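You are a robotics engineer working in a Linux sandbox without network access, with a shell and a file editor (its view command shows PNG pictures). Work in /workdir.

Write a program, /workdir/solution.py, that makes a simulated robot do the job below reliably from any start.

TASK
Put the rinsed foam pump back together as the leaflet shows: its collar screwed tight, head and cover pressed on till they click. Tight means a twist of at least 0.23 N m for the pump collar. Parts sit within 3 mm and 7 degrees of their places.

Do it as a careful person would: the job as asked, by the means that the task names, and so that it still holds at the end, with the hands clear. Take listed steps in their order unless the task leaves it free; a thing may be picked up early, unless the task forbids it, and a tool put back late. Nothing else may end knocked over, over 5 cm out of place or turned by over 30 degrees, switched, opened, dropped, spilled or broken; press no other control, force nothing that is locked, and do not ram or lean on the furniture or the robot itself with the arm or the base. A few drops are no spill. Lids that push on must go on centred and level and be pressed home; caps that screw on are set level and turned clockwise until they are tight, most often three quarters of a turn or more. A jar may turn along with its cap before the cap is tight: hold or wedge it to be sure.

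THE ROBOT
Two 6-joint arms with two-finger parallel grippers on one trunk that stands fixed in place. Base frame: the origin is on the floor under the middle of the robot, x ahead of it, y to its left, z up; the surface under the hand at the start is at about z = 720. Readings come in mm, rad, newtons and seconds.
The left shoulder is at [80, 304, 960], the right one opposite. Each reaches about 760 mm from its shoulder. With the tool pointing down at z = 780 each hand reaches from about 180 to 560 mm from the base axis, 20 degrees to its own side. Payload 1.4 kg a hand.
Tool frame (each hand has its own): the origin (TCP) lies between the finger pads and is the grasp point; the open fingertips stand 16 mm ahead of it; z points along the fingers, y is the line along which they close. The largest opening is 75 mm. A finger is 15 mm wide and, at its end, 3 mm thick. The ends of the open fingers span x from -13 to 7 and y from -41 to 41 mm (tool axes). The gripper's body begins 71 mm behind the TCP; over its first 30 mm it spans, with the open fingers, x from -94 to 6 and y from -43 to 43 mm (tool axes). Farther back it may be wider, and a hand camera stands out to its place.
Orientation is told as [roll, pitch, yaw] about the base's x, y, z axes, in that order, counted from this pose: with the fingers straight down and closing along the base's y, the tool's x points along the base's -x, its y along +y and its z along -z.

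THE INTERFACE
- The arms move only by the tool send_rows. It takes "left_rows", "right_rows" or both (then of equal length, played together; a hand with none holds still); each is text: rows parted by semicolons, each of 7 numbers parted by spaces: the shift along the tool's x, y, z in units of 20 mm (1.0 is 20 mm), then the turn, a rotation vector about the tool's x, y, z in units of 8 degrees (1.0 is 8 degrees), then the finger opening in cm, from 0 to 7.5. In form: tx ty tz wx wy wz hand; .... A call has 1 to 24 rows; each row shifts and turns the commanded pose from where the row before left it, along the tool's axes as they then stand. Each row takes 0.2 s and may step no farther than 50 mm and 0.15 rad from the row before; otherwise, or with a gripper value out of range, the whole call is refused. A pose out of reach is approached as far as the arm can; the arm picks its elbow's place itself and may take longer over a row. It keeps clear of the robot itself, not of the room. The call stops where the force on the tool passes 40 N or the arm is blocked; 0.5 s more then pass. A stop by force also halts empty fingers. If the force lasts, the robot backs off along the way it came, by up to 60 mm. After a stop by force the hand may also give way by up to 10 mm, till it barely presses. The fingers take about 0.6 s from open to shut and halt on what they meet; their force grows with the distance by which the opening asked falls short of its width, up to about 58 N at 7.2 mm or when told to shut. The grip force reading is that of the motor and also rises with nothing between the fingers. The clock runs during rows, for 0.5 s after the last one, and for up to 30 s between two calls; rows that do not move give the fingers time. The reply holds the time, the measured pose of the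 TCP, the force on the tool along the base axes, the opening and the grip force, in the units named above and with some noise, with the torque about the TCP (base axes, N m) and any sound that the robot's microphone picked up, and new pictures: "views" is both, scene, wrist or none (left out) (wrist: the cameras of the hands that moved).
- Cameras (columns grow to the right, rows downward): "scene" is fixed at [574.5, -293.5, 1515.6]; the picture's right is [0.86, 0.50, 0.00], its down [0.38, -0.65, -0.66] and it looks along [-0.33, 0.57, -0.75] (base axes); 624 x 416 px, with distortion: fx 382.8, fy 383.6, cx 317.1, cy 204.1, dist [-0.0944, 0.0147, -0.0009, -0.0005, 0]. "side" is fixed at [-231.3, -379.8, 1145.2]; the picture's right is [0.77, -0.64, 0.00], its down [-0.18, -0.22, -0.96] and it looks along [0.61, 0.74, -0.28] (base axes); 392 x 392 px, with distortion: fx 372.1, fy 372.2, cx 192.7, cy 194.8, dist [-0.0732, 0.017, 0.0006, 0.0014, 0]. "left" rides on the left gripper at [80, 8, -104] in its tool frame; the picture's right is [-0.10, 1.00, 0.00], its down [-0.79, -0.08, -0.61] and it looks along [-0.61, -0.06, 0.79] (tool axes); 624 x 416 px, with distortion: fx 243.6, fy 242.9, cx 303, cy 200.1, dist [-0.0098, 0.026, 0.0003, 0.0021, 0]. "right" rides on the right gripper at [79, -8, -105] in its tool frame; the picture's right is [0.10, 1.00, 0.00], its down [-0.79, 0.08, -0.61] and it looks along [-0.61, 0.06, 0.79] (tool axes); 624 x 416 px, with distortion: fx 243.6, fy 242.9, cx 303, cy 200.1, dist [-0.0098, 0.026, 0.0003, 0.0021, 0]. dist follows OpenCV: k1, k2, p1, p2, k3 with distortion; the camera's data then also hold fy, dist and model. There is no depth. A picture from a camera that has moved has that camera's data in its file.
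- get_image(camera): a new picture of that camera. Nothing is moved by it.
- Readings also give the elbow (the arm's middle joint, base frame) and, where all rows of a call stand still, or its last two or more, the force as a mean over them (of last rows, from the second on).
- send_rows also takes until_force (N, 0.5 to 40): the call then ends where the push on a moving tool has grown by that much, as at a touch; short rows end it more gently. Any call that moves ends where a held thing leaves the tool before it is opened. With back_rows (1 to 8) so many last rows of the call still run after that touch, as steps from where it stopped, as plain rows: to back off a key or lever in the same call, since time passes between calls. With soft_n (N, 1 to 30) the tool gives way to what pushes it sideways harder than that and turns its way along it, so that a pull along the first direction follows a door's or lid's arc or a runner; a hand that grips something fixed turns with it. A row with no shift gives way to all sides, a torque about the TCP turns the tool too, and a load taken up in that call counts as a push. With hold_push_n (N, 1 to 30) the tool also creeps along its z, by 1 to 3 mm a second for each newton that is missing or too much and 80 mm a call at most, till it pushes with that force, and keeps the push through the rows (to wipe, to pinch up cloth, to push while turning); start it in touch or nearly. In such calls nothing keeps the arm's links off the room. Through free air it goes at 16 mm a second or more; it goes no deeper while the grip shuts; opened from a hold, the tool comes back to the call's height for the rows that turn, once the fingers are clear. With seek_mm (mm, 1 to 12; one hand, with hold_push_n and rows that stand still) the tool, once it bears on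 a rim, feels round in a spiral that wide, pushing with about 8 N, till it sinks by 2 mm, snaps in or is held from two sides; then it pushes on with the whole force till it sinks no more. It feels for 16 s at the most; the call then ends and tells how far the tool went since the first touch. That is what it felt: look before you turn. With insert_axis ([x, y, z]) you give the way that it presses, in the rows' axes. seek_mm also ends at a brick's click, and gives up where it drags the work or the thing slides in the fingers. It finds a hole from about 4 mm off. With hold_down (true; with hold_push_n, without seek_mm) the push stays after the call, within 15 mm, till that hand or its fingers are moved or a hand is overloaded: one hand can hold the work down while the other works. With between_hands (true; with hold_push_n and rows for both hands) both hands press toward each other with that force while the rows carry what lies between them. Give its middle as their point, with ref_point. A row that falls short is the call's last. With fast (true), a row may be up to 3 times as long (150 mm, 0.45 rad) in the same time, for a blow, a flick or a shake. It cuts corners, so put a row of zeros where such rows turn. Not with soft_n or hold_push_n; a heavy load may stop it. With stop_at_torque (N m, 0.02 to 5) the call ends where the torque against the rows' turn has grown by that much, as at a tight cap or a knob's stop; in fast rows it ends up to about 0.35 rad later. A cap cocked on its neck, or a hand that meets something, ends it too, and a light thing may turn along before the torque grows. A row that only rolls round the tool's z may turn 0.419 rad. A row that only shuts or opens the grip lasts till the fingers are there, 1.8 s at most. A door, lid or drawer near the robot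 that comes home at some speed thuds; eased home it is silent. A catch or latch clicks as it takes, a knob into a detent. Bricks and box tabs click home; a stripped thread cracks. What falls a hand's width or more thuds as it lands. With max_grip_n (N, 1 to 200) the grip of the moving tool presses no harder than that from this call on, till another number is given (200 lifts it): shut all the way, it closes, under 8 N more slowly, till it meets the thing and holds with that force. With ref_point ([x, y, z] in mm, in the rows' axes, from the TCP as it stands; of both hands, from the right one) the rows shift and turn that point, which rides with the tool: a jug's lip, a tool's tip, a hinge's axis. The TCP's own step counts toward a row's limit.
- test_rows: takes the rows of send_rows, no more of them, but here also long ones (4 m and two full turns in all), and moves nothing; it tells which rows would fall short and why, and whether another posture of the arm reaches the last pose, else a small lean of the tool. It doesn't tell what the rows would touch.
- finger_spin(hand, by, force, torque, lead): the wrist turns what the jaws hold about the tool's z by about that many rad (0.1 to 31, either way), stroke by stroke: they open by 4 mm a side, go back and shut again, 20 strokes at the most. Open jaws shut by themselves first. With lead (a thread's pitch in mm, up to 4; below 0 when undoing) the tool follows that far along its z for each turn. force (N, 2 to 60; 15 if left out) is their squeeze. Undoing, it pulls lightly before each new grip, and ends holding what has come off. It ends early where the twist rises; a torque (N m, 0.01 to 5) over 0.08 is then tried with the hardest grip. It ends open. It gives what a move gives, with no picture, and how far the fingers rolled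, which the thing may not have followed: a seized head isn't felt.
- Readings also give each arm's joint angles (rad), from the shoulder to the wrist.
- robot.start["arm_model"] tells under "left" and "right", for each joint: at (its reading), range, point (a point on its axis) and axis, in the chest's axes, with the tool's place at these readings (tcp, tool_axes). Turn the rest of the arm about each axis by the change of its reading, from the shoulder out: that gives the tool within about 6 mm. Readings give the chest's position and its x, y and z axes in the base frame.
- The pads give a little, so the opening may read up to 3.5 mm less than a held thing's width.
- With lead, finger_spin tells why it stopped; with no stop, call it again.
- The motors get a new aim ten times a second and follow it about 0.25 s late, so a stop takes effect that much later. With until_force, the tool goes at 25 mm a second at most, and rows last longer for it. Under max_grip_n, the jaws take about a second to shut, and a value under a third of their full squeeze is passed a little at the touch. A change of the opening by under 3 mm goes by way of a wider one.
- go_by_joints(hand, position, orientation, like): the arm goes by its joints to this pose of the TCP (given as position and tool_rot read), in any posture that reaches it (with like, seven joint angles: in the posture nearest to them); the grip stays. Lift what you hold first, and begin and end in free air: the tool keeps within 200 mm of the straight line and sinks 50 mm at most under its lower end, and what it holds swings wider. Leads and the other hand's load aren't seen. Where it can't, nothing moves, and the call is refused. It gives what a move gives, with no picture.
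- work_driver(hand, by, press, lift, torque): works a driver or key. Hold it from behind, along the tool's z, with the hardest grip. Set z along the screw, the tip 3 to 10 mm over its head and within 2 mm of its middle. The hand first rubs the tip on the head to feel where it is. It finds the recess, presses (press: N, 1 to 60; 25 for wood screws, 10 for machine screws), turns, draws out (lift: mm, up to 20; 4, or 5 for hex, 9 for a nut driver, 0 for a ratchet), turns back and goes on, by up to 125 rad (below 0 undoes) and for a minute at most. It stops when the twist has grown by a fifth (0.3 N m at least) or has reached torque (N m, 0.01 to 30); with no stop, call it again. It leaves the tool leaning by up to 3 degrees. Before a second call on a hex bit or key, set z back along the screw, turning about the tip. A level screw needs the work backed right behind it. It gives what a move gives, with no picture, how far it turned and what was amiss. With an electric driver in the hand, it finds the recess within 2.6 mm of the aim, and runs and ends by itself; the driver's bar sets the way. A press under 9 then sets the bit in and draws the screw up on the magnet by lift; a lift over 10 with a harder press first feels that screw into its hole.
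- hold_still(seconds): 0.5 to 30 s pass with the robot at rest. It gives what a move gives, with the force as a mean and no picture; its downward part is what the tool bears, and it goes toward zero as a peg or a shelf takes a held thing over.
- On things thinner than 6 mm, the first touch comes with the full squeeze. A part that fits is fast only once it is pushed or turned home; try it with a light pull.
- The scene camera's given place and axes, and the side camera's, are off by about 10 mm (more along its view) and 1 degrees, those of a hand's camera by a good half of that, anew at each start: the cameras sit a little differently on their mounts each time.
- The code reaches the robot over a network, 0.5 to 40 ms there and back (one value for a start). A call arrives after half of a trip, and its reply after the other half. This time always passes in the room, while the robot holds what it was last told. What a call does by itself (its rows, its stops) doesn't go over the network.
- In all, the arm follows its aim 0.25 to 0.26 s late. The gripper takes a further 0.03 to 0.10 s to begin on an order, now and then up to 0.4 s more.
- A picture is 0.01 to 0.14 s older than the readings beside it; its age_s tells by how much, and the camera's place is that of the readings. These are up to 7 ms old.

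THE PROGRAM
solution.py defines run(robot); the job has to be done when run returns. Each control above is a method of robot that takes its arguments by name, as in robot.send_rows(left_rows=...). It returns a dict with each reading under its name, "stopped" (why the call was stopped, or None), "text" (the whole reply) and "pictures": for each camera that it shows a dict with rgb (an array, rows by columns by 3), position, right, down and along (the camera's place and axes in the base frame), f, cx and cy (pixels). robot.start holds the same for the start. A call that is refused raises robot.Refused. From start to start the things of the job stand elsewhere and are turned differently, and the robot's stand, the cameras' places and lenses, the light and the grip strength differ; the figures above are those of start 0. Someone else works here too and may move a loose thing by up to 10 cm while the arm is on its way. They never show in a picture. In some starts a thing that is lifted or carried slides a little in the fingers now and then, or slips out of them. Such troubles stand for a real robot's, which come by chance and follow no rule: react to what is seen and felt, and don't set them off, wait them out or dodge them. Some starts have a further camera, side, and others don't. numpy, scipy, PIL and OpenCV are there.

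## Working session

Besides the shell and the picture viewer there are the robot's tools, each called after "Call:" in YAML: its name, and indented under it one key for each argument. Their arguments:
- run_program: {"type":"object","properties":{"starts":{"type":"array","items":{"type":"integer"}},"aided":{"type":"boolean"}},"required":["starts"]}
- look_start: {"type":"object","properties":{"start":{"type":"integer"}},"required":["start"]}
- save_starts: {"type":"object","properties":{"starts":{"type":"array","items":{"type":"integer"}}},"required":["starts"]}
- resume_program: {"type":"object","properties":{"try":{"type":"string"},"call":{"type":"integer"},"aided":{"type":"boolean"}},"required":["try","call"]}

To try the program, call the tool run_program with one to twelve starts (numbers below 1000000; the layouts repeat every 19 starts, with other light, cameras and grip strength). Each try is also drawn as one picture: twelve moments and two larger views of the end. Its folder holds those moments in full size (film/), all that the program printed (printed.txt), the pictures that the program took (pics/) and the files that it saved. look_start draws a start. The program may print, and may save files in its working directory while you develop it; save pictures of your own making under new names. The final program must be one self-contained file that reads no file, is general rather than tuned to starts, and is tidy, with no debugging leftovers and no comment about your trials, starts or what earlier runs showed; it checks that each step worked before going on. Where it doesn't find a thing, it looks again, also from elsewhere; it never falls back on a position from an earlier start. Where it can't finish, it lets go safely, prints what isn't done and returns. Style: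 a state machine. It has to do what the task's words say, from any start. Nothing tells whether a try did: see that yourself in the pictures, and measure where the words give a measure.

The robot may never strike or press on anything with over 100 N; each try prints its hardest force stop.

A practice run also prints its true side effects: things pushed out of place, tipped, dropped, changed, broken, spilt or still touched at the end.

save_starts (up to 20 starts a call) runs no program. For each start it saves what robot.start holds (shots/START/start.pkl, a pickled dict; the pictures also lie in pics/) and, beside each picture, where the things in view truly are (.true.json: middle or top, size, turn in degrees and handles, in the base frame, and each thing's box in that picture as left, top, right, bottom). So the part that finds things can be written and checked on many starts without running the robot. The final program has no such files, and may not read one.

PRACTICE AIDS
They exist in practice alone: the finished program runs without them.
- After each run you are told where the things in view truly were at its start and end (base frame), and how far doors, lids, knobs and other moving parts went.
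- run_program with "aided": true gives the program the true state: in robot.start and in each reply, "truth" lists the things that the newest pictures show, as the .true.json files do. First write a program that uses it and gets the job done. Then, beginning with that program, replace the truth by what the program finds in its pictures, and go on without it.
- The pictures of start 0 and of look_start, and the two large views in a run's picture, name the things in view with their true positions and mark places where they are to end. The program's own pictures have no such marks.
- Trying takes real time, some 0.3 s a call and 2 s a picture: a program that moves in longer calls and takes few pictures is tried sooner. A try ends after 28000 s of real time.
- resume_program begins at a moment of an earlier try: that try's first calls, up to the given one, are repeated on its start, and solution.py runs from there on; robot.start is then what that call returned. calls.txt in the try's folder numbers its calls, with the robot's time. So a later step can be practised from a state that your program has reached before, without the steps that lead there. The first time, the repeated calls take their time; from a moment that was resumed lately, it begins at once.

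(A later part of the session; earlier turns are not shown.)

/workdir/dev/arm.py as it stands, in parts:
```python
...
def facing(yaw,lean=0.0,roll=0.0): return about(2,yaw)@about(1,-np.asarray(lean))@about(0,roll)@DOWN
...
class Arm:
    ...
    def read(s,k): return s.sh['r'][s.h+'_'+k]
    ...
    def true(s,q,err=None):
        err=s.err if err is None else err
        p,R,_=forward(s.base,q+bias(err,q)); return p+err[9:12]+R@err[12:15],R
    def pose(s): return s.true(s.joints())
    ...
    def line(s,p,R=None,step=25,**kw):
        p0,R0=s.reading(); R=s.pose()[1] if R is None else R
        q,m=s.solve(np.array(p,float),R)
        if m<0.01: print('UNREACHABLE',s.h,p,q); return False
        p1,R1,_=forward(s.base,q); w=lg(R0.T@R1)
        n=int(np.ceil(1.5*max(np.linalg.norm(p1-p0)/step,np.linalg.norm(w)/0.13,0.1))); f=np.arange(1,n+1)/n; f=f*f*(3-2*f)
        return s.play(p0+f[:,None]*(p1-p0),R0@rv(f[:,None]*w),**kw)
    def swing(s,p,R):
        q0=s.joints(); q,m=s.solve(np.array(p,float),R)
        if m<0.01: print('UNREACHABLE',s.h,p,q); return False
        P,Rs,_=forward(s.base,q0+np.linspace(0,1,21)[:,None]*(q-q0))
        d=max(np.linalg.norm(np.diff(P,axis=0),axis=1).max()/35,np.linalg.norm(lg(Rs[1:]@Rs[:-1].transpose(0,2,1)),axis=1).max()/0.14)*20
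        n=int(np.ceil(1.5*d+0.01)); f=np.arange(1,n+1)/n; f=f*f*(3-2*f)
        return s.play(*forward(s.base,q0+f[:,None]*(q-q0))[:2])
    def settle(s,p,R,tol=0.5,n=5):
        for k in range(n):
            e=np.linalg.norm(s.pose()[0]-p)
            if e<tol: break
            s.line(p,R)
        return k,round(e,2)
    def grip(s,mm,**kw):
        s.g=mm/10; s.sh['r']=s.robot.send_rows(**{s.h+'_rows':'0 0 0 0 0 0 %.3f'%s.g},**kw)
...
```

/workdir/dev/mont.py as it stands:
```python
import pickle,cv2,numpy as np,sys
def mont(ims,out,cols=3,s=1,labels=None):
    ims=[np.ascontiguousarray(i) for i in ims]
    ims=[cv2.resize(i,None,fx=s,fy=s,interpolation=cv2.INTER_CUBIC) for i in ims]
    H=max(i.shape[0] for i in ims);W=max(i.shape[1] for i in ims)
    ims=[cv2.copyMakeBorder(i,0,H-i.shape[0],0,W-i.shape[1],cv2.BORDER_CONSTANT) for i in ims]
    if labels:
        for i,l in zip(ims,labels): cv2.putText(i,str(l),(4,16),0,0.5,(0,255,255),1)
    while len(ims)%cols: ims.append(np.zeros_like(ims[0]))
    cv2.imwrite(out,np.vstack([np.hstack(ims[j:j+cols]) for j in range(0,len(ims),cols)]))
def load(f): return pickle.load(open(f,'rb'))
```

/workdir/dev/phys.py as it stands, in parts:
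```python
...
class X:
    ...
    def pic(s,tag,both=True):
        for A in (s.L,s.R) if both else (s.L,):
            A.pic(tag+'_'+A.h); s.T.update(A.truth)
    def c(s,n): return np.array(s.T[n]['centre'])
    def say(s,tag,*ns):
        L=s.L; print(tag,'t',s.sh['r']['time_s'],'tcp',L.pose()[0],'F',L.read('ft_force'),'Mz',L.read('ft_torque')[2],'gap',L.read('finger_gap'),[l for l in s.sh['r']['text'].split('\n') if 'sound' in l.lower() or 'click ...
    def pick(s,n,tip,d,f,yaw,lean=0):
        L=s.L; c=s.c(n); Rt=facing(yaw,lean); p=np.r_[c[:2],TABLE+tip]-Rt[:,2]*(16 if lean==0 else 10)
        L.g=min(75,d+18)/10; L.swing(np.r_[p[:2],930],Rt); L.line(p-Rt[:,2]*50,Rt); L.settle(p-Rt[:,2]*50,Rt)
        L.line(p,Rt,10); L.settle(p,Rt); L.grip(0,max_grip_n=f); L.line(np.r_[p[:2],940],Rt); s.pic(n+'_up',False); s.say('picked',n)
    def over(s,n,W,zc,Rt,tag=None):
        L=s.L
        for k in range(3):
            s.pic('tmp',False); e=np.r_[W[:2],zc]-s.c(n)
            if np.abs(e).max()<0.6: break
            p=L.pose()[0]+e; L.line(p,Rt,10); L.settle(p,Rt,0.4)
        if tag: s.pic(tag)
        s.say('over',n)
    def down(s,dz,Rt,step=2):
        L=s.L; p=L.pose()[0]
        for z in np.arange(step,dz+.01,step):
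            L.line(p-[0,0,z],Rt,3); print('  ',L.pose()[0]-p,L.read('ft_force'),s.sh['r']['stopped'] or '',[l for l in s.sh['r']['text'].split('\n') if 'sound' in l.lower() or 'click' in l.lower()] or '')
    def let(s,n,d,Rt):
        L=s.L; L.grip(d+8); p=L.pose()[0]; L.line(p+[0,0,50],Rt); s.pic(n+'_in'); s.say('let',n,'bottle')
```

Call:
resume_program:
  try: "010_start13"
  call: 224
  aided: true

```text
start 13: the program ran to its end; ended at 262 s after 47 calls; force stops 0; side effects: pump piston is still touched; picture: runs/011_start13/film.png
truly, at the start (base frame, mm): pump bottle middle [230.0, 228.0, 779.0], turned 161.0 degrees; pump barrel middle [400.0, 55.0, 732.0], turned -56.0 degrees; pump spring middle [331.0, 457.0, 738.0], turned 136.0 degrees; valve pin middle [272.0, 333.0, 748.0], turned -86.0 degrees; pump piston middle [331.0, 152.0, 743.0], turned 58.0 degrees; foam mesh middle [339.0, 267.0, 730.0], turned -160.0 degrees; pump collar middle [270.0, 16.0, 735.0], turned 43.0 degrees; pump head middle [218.0, 119.0, 734.0], turned 162.0 degrees; pump cover middle [453.0, 211.0, 747.0], turned -68.0 degrees; parts holder middle [317.0, 336.0, 762.0], turned -86.0 degrees; filter housing middle [305.0, -145.0, 785.0], turned -90.0 degrees; filter housing middle [393.0, -145.0, 785.0], turned -90.0 degrees; filter housing middle [481.0, -145.0, 785.0], turned -90.0 degrees; sediment cartridge middle [305.0, -240.0, 777.0], turned -90.0 degrees; drip grid middle [227.0, -200.0, 733.0], turned -90.0 degrees; carbon cartridge middle [393.0, -240.0, 777.0], turned -90.0 degrees
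truly, at the end (base frame, mm): pump bottle middle [230.0, 228.0, 779.0], turned 161.0 degrees; pump barrel middle [230.0, 228.0, 789.0], turned 35.0 degrees; pump piston middle [226.0, 230.0, 857.0], turned 48.0 degrees; foam mesh middle [339.0, 267.0, 730.0], turned -160.0 degrees; pump collar middle [243.0, 72.0, 735.0], turned 40.0 degrees; pump head middle [218.0, 119.0, 734.0], turned 162.0 degrees; pump cover middle [453.0, 211.0, 747.0], turned -68.0 degrees; parts holder middle [317.0, 336.0, 762.0], turned -86.0 degrees; filter housing middle [305.0, -145.0, 785.0], turned -90.0 degrees; filter housing middle [393.0, -145.0, 785.0], turned -90.0 degrees; filter housing middle [481.0, -145.0, 785.0], turned -90.0 degrees; drip grid middle [227.0, -200.0, 733.0], turned -90.0 degrees; sediment cartridge middle [305.0, -240.0, 777.0], turned -90.0 degrees; carbon cartridge middle [393.0, -240.0, 777.0], turned -90.0 degrees; ceramic cartridge middle [481.0, -240.0, 777.0], turned -90.0 degrees; leaflet middle [637.0, 213.0, 853.0], turned -89.0 degrees
2 -0.45]
UNREACHABLE left [ 218.92  382.85 1096.27] [ 0.37 -0.08 -0.13  0.24 -0.02 -0.45]
UNREACHABLE left [ 218.92  382.85 1096.27] [ 0.37 -0.08 -0.13  0.24 -0.02 -0.45]
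UNREACHABLE left [ 218.92  382.85 1096.27] [ 0.37 -0.08 -0.13  0.24 -0.02 -0.45]
UNREACHABLE left [ 218.92  382.85 1096.27] [ 0.37 -0.08 -0.13  0.24 -0.02 -0.45]
UNREACHABLE left [ 218.92  382.85 1096.27] [ 0.37 -0.08 -0.13  0.24 -0.02 -0.45]
UNREACHABLE left [ 218.92  382.85 1096.27] [ 0.37 -0.08 -0.13  0.24 -0.02 -0.45]
UNREACHABLE left [ 218.92  382.85 1096.27] [ 0.37 -0.08 -0.13  0.24 -0.02 -0.45]
UNREACHABLE left [ 218.92  382.85 1096.27] [ 0.37 -0.08 -0.13  0.24 -0.02 -0.45]
UNREACHABLE left [ 218.92  382.85 1096.27] [ 0.37 -0.08 -0.13  0.24 -0.02 -0.45]
UNREACHABLE left [ 218.92  382.85 1096.27] [ 0.37 -0.08 -0.13  0.24 -0.02 -0.45]
UNREACHABLE left [ 218.92  382.85 1096.27] [ 0.37 -0.08 -0.13  0.24 -0.02 -0.45]
UNREACHABLE left [ 218.92  382.85 1096.27] [ 0.37 -0.08 -0.13  0.24 -0.02 -0.45]
UNREACHABLE left [ 218.92  382.85 1096.27] [ 0.37 -0.08 -0.13  0.24 -0.02 -0.45]
over t 244.3 tcp [231.42 226.85 941.27] F [1.1, -1.0, 0.2] Mz 0.0 gap 0.3 [] None [('collar', [243.0, 72.0, 735.0], 0, 40.0)]
   [-0.07 -1.   -1.58] [-0.4, 0.1, 0.6]  
   [ 0.05  0.22 -5.59] [0.7, -0.8, 1.1]  
   [-0.03  0.4  -9.17] [-0.7, 0.4, 0.3]  
   [  0.41  -0.12 -12.69] [0.5, 0.3, 0.6]  
   [ -0.67   0.04 -15.66] [1.2, 0.1, 0.1]  
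   [  0.2    0.8  -16.86] [-0.7, -0.5, 1.3]  
   [  0.92  -0.22 -21.44] [0.0, -1.0, 0.0]  
   [ -0.16  -0.45 -23.04] [0.4, 0.0, 1.1]  
mid t 252.3 tcp [231.26 226.4  918.23] F [0.4, 0.0, 1.1] Mz -0.01 gap 0.3 [] None [('collar', [243.0, 72.0, 735.0], 0, 40.0), ('bottle', [230.0, 228.0, 779.0], 0, 161.0), ('piston', [227.0, 230.0, 858.0], 12, 48.0)]
   [-0.34  0.79 -2.67] [-1.4, -0.3, 1.6]  
   [-0.46  0.09 -4.83] [-2.1, -0.1, -1.7]  
   [-0.47 -0.61 -5.32] [1.6, 0.1, 1.0]  
   [ 0.24 -0.61 -8.12] [0.4, 0.0, 0.1]  
   [  0.15  -0.3  -10.32] [-0.1, -0.1, 0.7]  
   [ -0.49   0.38 -12.8 ] [-1.6, 0.6, -0.6]  
   [  0.68  -0.22 -14.62] [1.1, 0.2, -0.1]  
   [  0.26   0.19 -15.39] [0.7, -0.1, 0.2]  
   [  0.27   0.69 -16.9 ] [0.0, 0.2, 0.5]  
   [  0.2   -0.12 -17.82] [0.1, 0.5, 3.4]  
   [ -0.4   -0.83 -18.34] [0.4, 0.9, 7.0]  
   [ -2.58  -0.6  -19.83] [-1.5, -1.0, 10.6]  
low t 262.4 tcp [228.68 225.8  898.4 ] F [-1.5, -1.0, 10.6] Mz 0.0 gap 0.3 [] None [('collar', [243.0, 72.0, 735.0], 0, 40.0), ('bottle', [230.0, 228.0, 779.0], 0, 161.0), ('piston', [226.0, 230.0, 857.0], 15, 48.0)]
```

```bash
cd /workdir/dev; grep -v '^UNREACH' ../runs/011_start13/printed.txt | head -8; sed -n 222,246p ../runs/011_start13/calls.txt | tr '\n' ' '
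```

```text
picked t 236.8 tcp [267.33  18.58 923.7 ] F [-0.4, 0.5, -0.8] Mz -0.02 gap 0.3 [] None [('collar', [243.0, 72.0, 735.0], 0, 40.0)]
over t 244.3 tcp [231.42 226.85 941.27] F [1.1, -1.0, 0.2] Mz 0.0 gap 0.3 [] None [('collar', [243.0, 72.0, 735.0], 0, 40.0)]
   [-0.07 -1.   -1.58] [-0.4, 0.1, 0.6]  
   [ 0.05  0.22 -5.59] [0.7, -0.8, 1.1]  
   [-0.03  0.4  -9.17] [-0.7, 0.4, 0.3]  
   [  0.41  -0.12 -12.69] [0.5, 0.3, 0.6]  
   [ -0.67   0.04 -15.66] [1.2, 0.1, 0.1]  
   [  0.2    0.8  -16.86] [-0.7, -0.5, 1.3]  
222 210.7 s send_rows 223 210.7 s get_image 224 211.8 s send_rows 225 216.6 s send_rows 226 219.3 s send_rows 227 221.6 s send_rows 228 222.3 s send_rows 229 223.1 s send_rows 230 223.8 s send_rows 231 224.5 s send_rows 232 226.6 s send_rows 233 227.3 s send_rows 234 228.2 s send_rows 235 229.0 s send_rows 236 229.7 s send_rows 237 230.4 s send_rows 238 233.9 s send_rows 239 236.8 s send_rows 240 236.8 s get_image 241 239.6 s send_rows 242 244.3 s send_rows 243 244.3 s get_image 244 244.3 s get_image 245 244.4 s get_image 246 244.4 s get_image 
```

View /workdir/runs/011_start13/film.png

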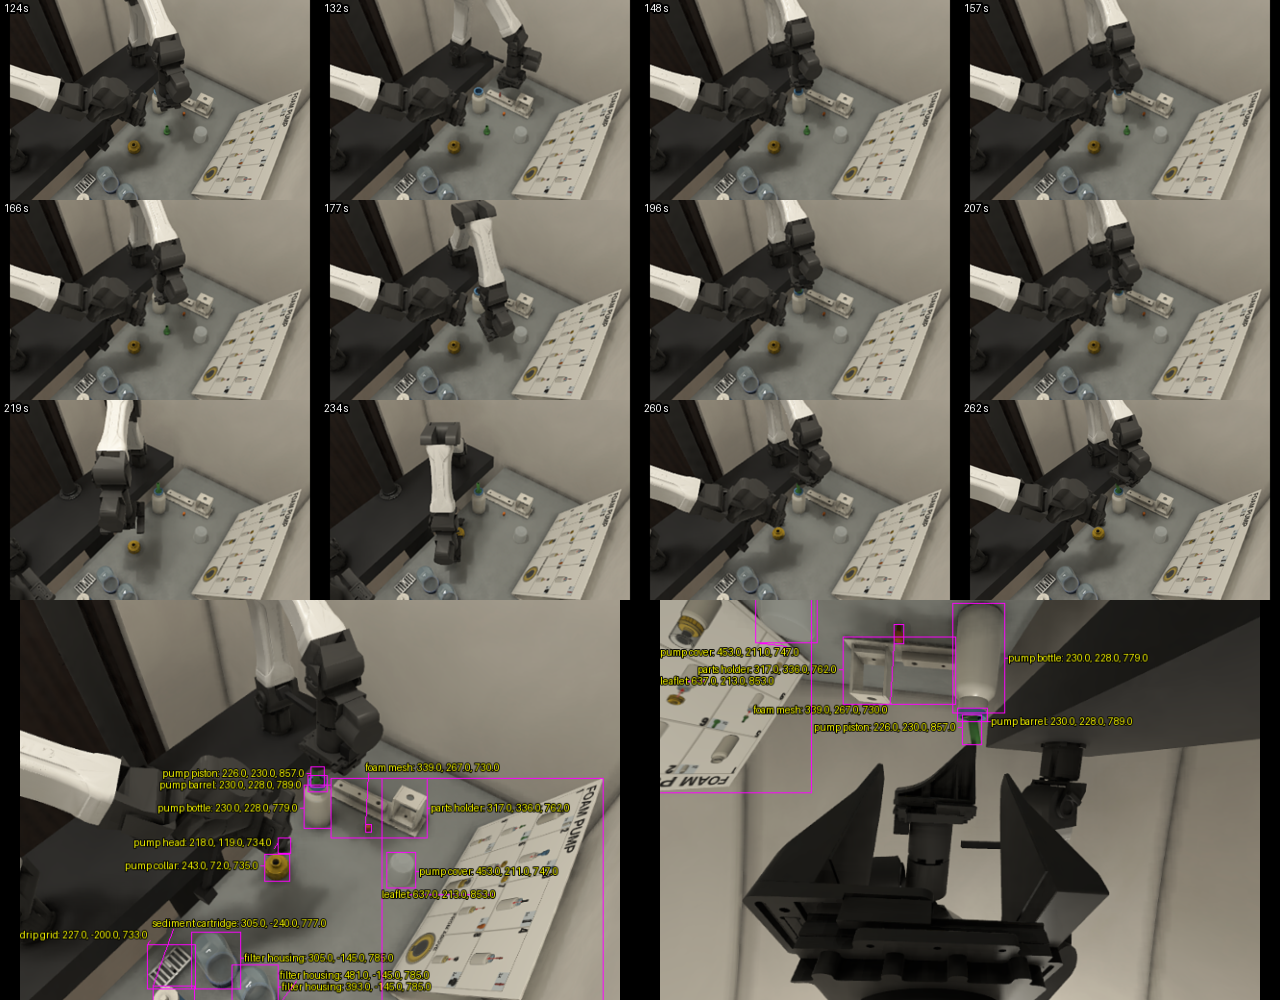

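```bash
cd /workdir/dev; ls ../runs/011_start13/film ../runs/011_start13/pics | head -50; python3 - <<'E'
from mont import *
import glob
for f in ['010_start13/piston_in_left','010_start13/piston_inside_left','010_start13/collar_up_left','011_start13/collar_up_left','011_start13/collar_over_left','011_start13/collar_over_right']:
    d=load(f'/workdir/runs/{f}.pkl'); print(f,d['r']['time_s'],[(t['name'],t['centre'],t['tilt']) for t in d['truth'] if t['name'].split()[-1] in('piston','pin','spring','barrel')])
fs=sorted(glob.glob('/workdir/runs/011_start13/film/*'))
mont([cv2.imread(f)[120:260,280:400] for f in fs[:12]],'/workdir/pics/m.png',6,2.5,[f[-12:] for f in fs])
E
```

```text
../runs/011_start13/film:
00_124s.png
01_132s.png
02_148s.png
03_157s.png
04_166s.png
05_177s.png
06_196s.png
07_207s.png
08_219s.png
09_234s.png
10_260s.png
11_262s.png

../runs/011_start13/pics:
273_left.json
273_left.png
276_left.json
276_left.png
277_left.json
277_left.png
278_left.json
278_left.png
279_left.json
279_left.png
280_right.json
280_right.png
290_left.json
290_left.png
291_right.json
291_right.png
305_left.json
305_left.png
306_right.json
306_right.png
010_start13/piston_in_left 208.9 [('pump barrel', [231.0, 228.0, 789.0], 0), ('pump spring', [230.0, 228.0, 800.0], 0), ('valve pin', [231.0, 228.0, 815.0], 0), ('pump piston', [231.0, 229.0, 844.0], 0)]
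010_start13/piston_inside_left 210.1 [('pump barrel', [231.0, 228.0, 789.0], 0), ('pump spring', [230.0, 228.0, 800.0], 0), ('valve pin', [231.0, 228.0, 815.0], 0), ('pump piston', [231.0, 229.0, 844.0], 0)]
010_start13/collar_up_left 228.8 [('pump barrel', [231.0, 228.0, 789.0], 0), ('pump spring', [230.0, 228.0, 800.0], 0), ('valve pin', [231.0, 228.0, 815.0], 0), ('pump piston', [231.0, 229.0, 844.0], 0)]
011_start13/collar_up_left 236.8 [('pump barrel', [230.0, 228.0, 789.0], 0), ('valve pin', [230.0, 227.0, 815.0], 1), ('pump piston', [227.0, 230.0, 858.0], 12)]
011_start13/collar_over_left 244.3 [('pump barrel', [230.0, 228.0, 789.0], 0), ('valve pin', [230.0, 227.0, 815.0], 1), ('pump piston', [227.0, 230.0, 858.0], 12)]
011_start13/collar_over_right 244.3 [('pump barrel', [230.0, 228.0, 789.0], 0), ('pump piston', [227.0, 230.0, 858.0], 12)]
```

View /workdir/pics/m.png

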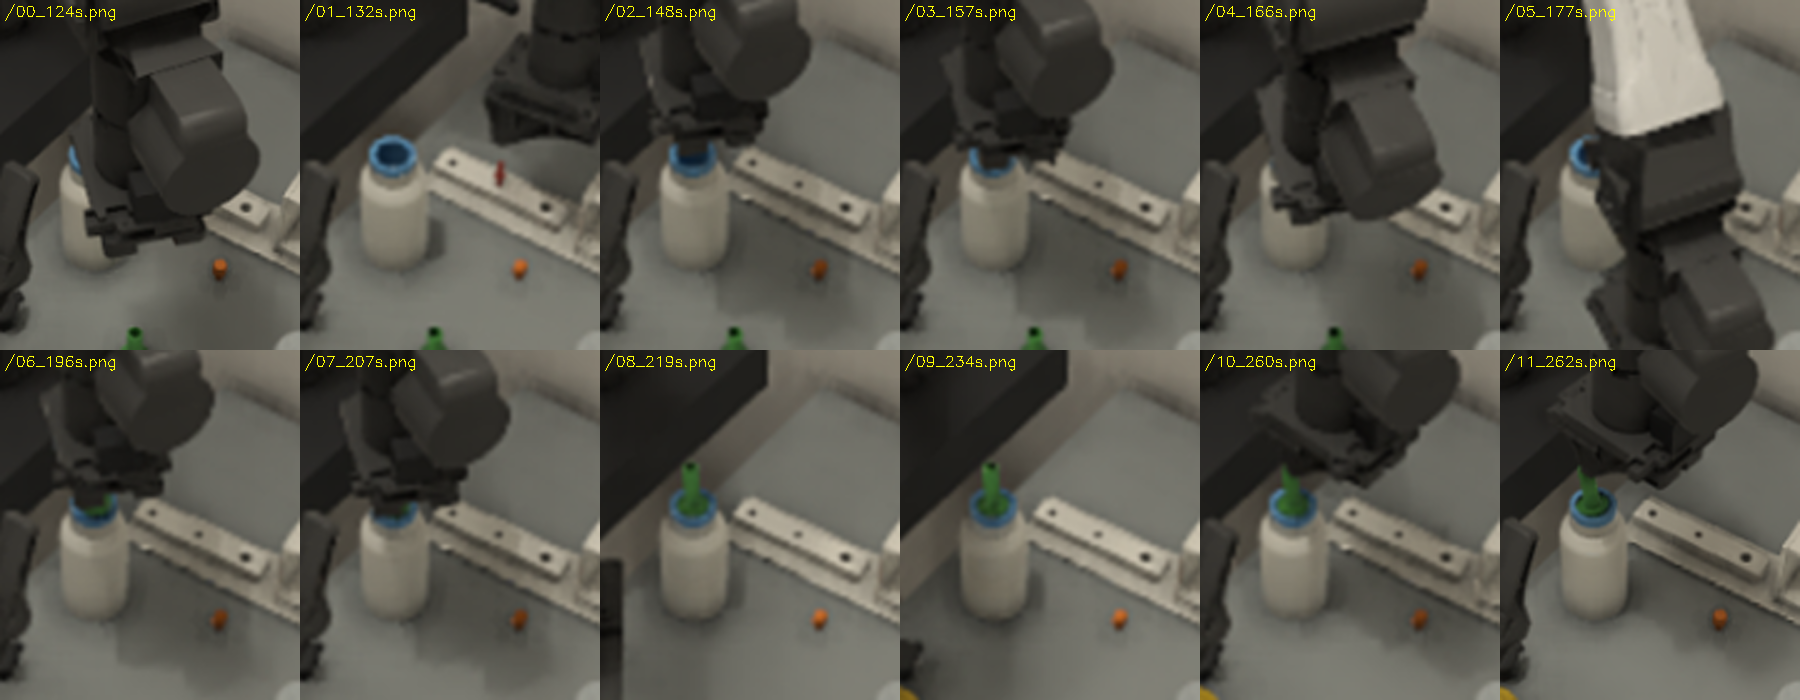

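```bash
cd /workdir; python3 - <<'E'
s=open('dev/phys.py').read()
s=s.replace("L.line(p,Rt,10); L.settle(p,Rt); L.grip(0,max_grip_n=f)","""s.pic(n+'_a',False); c2=s.c(n)
        if np.linalg.norm(c2-c)>3: print('moved',c2-c); return s.pick(n,tip,d,f,yaw,lean)
        L.line(p,Rt,10); L.settle(p,Rt); s.pic(n+'_b',False); c2=s.c(n)
        if np.linalg.norm(c2-c)>3: print('moved late',c2-c); L.line(p+[0,0,100],Rt); return s.pick(n,tip,d,f,yaw,lean)
        L.grip(0,max_grip_n=f)""")
s=s.replace("if np.abs(e).max()<0.6: break","if np.abs(e).max()<0.6: break\n            assert np.abs(e).max()<90")
open('dev/phys.py','w').write(s)
E
cat > solution.py <<'E'
import sys; sys.path.insert(0,'/workdir/dev')
from phys import *
import json,glob
def run(robot):
    x=X(robot); L,R=x.L,x.R
    for f in glob.glob('/workdir/shots/13/pics/*.true.json'):
        for t in json.load(open(f))['things']: x.T.setdefault(t['name'].split()[-1],t)
    W=np.array([230.5,228,0]); Rt=facing(1.1)
    L.g=3; L.swing(np.r_[W[:2],930],Rt); x.pic('jam'); x.say('jam','piston')
    p=np.r_[W[:2],885]; L.line(p,Rt,10); L.settle(p,Rt); L.grip(0,max_grip_n=20); x.pic('tmp'); x.say('regrip','piston','bottle'); x.down(14,Rt,2); x.let('piston',13,Rt)
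    R.swing([250,-330,970],facing(0)); Rt=facing(-0.1)
    x.pick('collar',4,51,30,-0.9)
    L.swing(np.r_[W[:2],940],Rt); R.swing([270,40,930],facing(1.6,1.0)); x.over('collar',W,890,Rt,'collar_over'); x.down(24,Rt,3); x.pic('collar_mid'); x.say('mid','collar','bottle','piston')
    x.down(24,Rt,2); x.pic('collar_low'); x.say('low','collar','bottle','piston')
E
```

```text
(no output)
```

Call:
resume_program:
  try: "010_start13"
  call: 224
  aided: true

```text
start 13: the program ran to its end; ended at 301 s after 88 calls; force stops 1, the hardest at 44 N; side effects: pump collar is still touched; picture: runs/012_start13/film.png
truly, at the start (base frame, mm): pump bottle middle [230.0, 228.0, 779.0], turned 161.0 degrees; pump barrel middle [400.0, 55.0, 732.0], turned -56.0 degrees; pump spring middle [331.0, 457.0, 738.0], turned 136.0 degrees; valve pin middle [272.0, 333.0, 748.0], turned -86.0 degrees; pump piston middle [331.0, 152.0, 743.0], turned 58.0 degrees; foam mesh middle [339.0, 267.0, 730.0], turned -160.0 degrees; pump collar middle [270.0, 16.0, 735.0], turned 43.0 degrees; pump head middle [218.0, 119.0, 734.0], turned 162.0 degrees; pump cover middle [453.0, 211.0, 747.0], turned -68.0 degrees; parts holder middle [317.0, 336.0, 762.0], turned -86.0 degrees; filter housing middle [305.0, -145.0, 785.0], turned -90.0 degrees; filter housing middle [393.0, -145.0, 785.0], turned -90.0 degrees; filter housing middle [481.0, -145.0, 785.0], turned -90.0 degrees; sediment cartridge middle [305.0, -240.0, 777.0], turned -90.0 degrees; drip grid middle [227.0, -200.0, 733.0], turned -90.0 degrees; carbon cartridge middle [393.0, -240.0, 777.0], turned -90.0 degrees
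truly, at the end (base frame, mm): pump bottle middle [229.0, 229.0, 779.0], turned 165.0 degrees; pump piston middle [229.0, 230.0, 845.0], turned 53.0 degrees; foam mesh middle [339.0, 267.0, 730.0], turned -160.0 degrees; pump collar middle [230.0, 229.0, 847.0], turned 86.0 degrees; pump head middle [218.0, 119.0, 734.0], turned 162.0 degrees; pump cover middle [453.0, 211.0, 747.0], turned -68.0 degrees; parts holder middle [317.0, 336.0, 762.0], turned -86.0 degrees; filter housing middle [305.0, -145.0, 785.0], turned -90.0 degrees; filter housing middle [393.0, -145.0, 785.0], turned -90.0 degrees; filter housing middle [481.0, -145.0, 785.0], turned -90.0 degrees; drip grid middle [227.0, -200.0, 733.0], turned -90.0 degrees; sediment cartridge middle [305.0, -240.0, 777.0], turned -90.0 degrees; carbon cartridge middle [393.0, -240.0, 777.0], turned -90.0 degrees; ceramic cartridge middle [481.0, -240.0, 777.0], turned -90.0 degrees; leaflet middle [637.0, 213.0, 853.0], turned -89.0 degrees
 30.3 [] None [('piston', [227.0, 230.0, 858.0], 12, 48.0)]
!! left stopped in row 1 (left hand): the force on the tool passed its limit at 44 N (the readings are from after the stop); the commanded pose is now the measured one []
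regrip t 223.9 tcp [238.38 229.44 881.06] F [-2.1, 2.5, -0.1] Mz -0.04 gap 11.9 [] None [('piston', [238.0, 223.0, 862.0], 7, 53.0), ('bottle', [233.0, 225.0, 781.0], 5, 166.0)]
   [ 1.64 -0.62  0.04] [-2.9, -0.4, 0.6]  
   [ 2.26 -1.44 -0.28] [-0.3, 1.3, 4.6]  
   [ 5.65 -3.41 -1.82] [0.6, -0.9, 8.8]  
   [-10.36   4.65 -16.29] [0.3, 0.4, 0.4]  
   [ -6.71   2.94 -12.74] [-0.8, 1.0, -0.2]  
   [ -0.56   0.14 -11.48] [-1.5, 0.7, -0.2]  
   [  1.92   0.04 -12.73] [-0.8, 0.7, 0.7]  
let t 234.9 tcp [241.57 228.72 915.61] F [-0.5, -0.5, -1.0] Mz 0.04 gap 20.7 [] None [('piston', [229.0, 227.0, 845.0], 0, 53.0), ('bottle', [228.0, 227.0, 779.0], 0, 166.0)]
moved [-27.  56.   0.]
picked t 266.5 tcp [239.89  75.54 929.56] F [0.0, -0.7, -1.3] Mz -0.01 gap 50.1 [] None [('collar', [240.0, 76.0, 924.0], 2, 40.0)]
over t 282.2 tcp [229.28 228.29 893.2 ] F [-0.1, -0.7, -0.3] Mz 0.01 gap 50.1 [] None [('collar', [230.0, 228.0, 890.0], 0, 86.0)]
   [ 0.3  -0.21 -2.68] [1.0, -0.1, 0.0]  
   [ 0.73  0.32 -7.03] [0.3, 0.1, 0.0]  
   [ -1.16  -0.23 -10.01] [-1.3, -0.2, -1.1]  
   [  0.14  -0.53 -10.98] [-0.3, 0.3, -0.1]  
   [  0.09   0.17 -14.83] [-0.2, -0.2, 0.9]  
   [  0.66  -0.12 -17.98] [-0.4, 0.0, -0.3]  
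   [ -0.23   0.59 -20.4 ] [0.2, -0.4, 1.8]  
   [  0.38  -0.22 -24.18] [-0.1, -0.5, 0.4]  
mid t 290.0 tcp [229.66 228.07 869.03] F [-0.1, -0.5, 0.4] Mz 0.0 gap 50.1 [] None [('collar', [230.0, 228.0, 866.0], 0, 86.0), ('bottle', [228.0, 227.0, 779.0], 0, 166.0), ('piston', [229.0, 227.0, 845.0], 0, 53.0)]
   [-1.54  0.28 -3.19] [-1.1, 0.1, 0.0]  
   [ 0.72 -0.62 -4.09] [0.2, 0.1, 1.0]  
   [ 0.92 -0.21 -4.79] [0.4, -0.2, 1.0]  
   [ 0.73 -0.73 -4.99] [0.8, -0.2, 5.0]  
   [ 0.03 -0.41 -5.51] [1.9, -0.8, 8.5]  
   [ -2.23   0.62 -13.31] [-2.5, -0.1, 7.9]  
   [ -0.71   0.58 -18.95] [-2.5, 1.5, 2.1]  
   [ -1.01   0.45 -18.83] [0.3, 0.3, -0.1]  
   [ -0.91   0.56 -18.73] [-0.8, -0.2, -1.2]  
   [ -0.61   0.05 -18.82] [-0.3, 0.5, -0.6]  
   [ -0.22   0.67 -19.01] [-0.6, -0.1, 3.1]  
   [ -0.31   0.36 -19.21] [-0.4, 0.6, 7.5]  
low t 301.0 tcp [229.34 228.43 849.82] F [-0.4, 0.6, 7.5] Mz 0.01 gap 50.1 [] None [('collar', [230.0, 229.0, 847.0], 1, 86.0), ('bottle', [229.0, 229.0, 779.0], 1, 165.0), ('piston', [229.0, 230.0, 845.0], 1, 53.0)]
```

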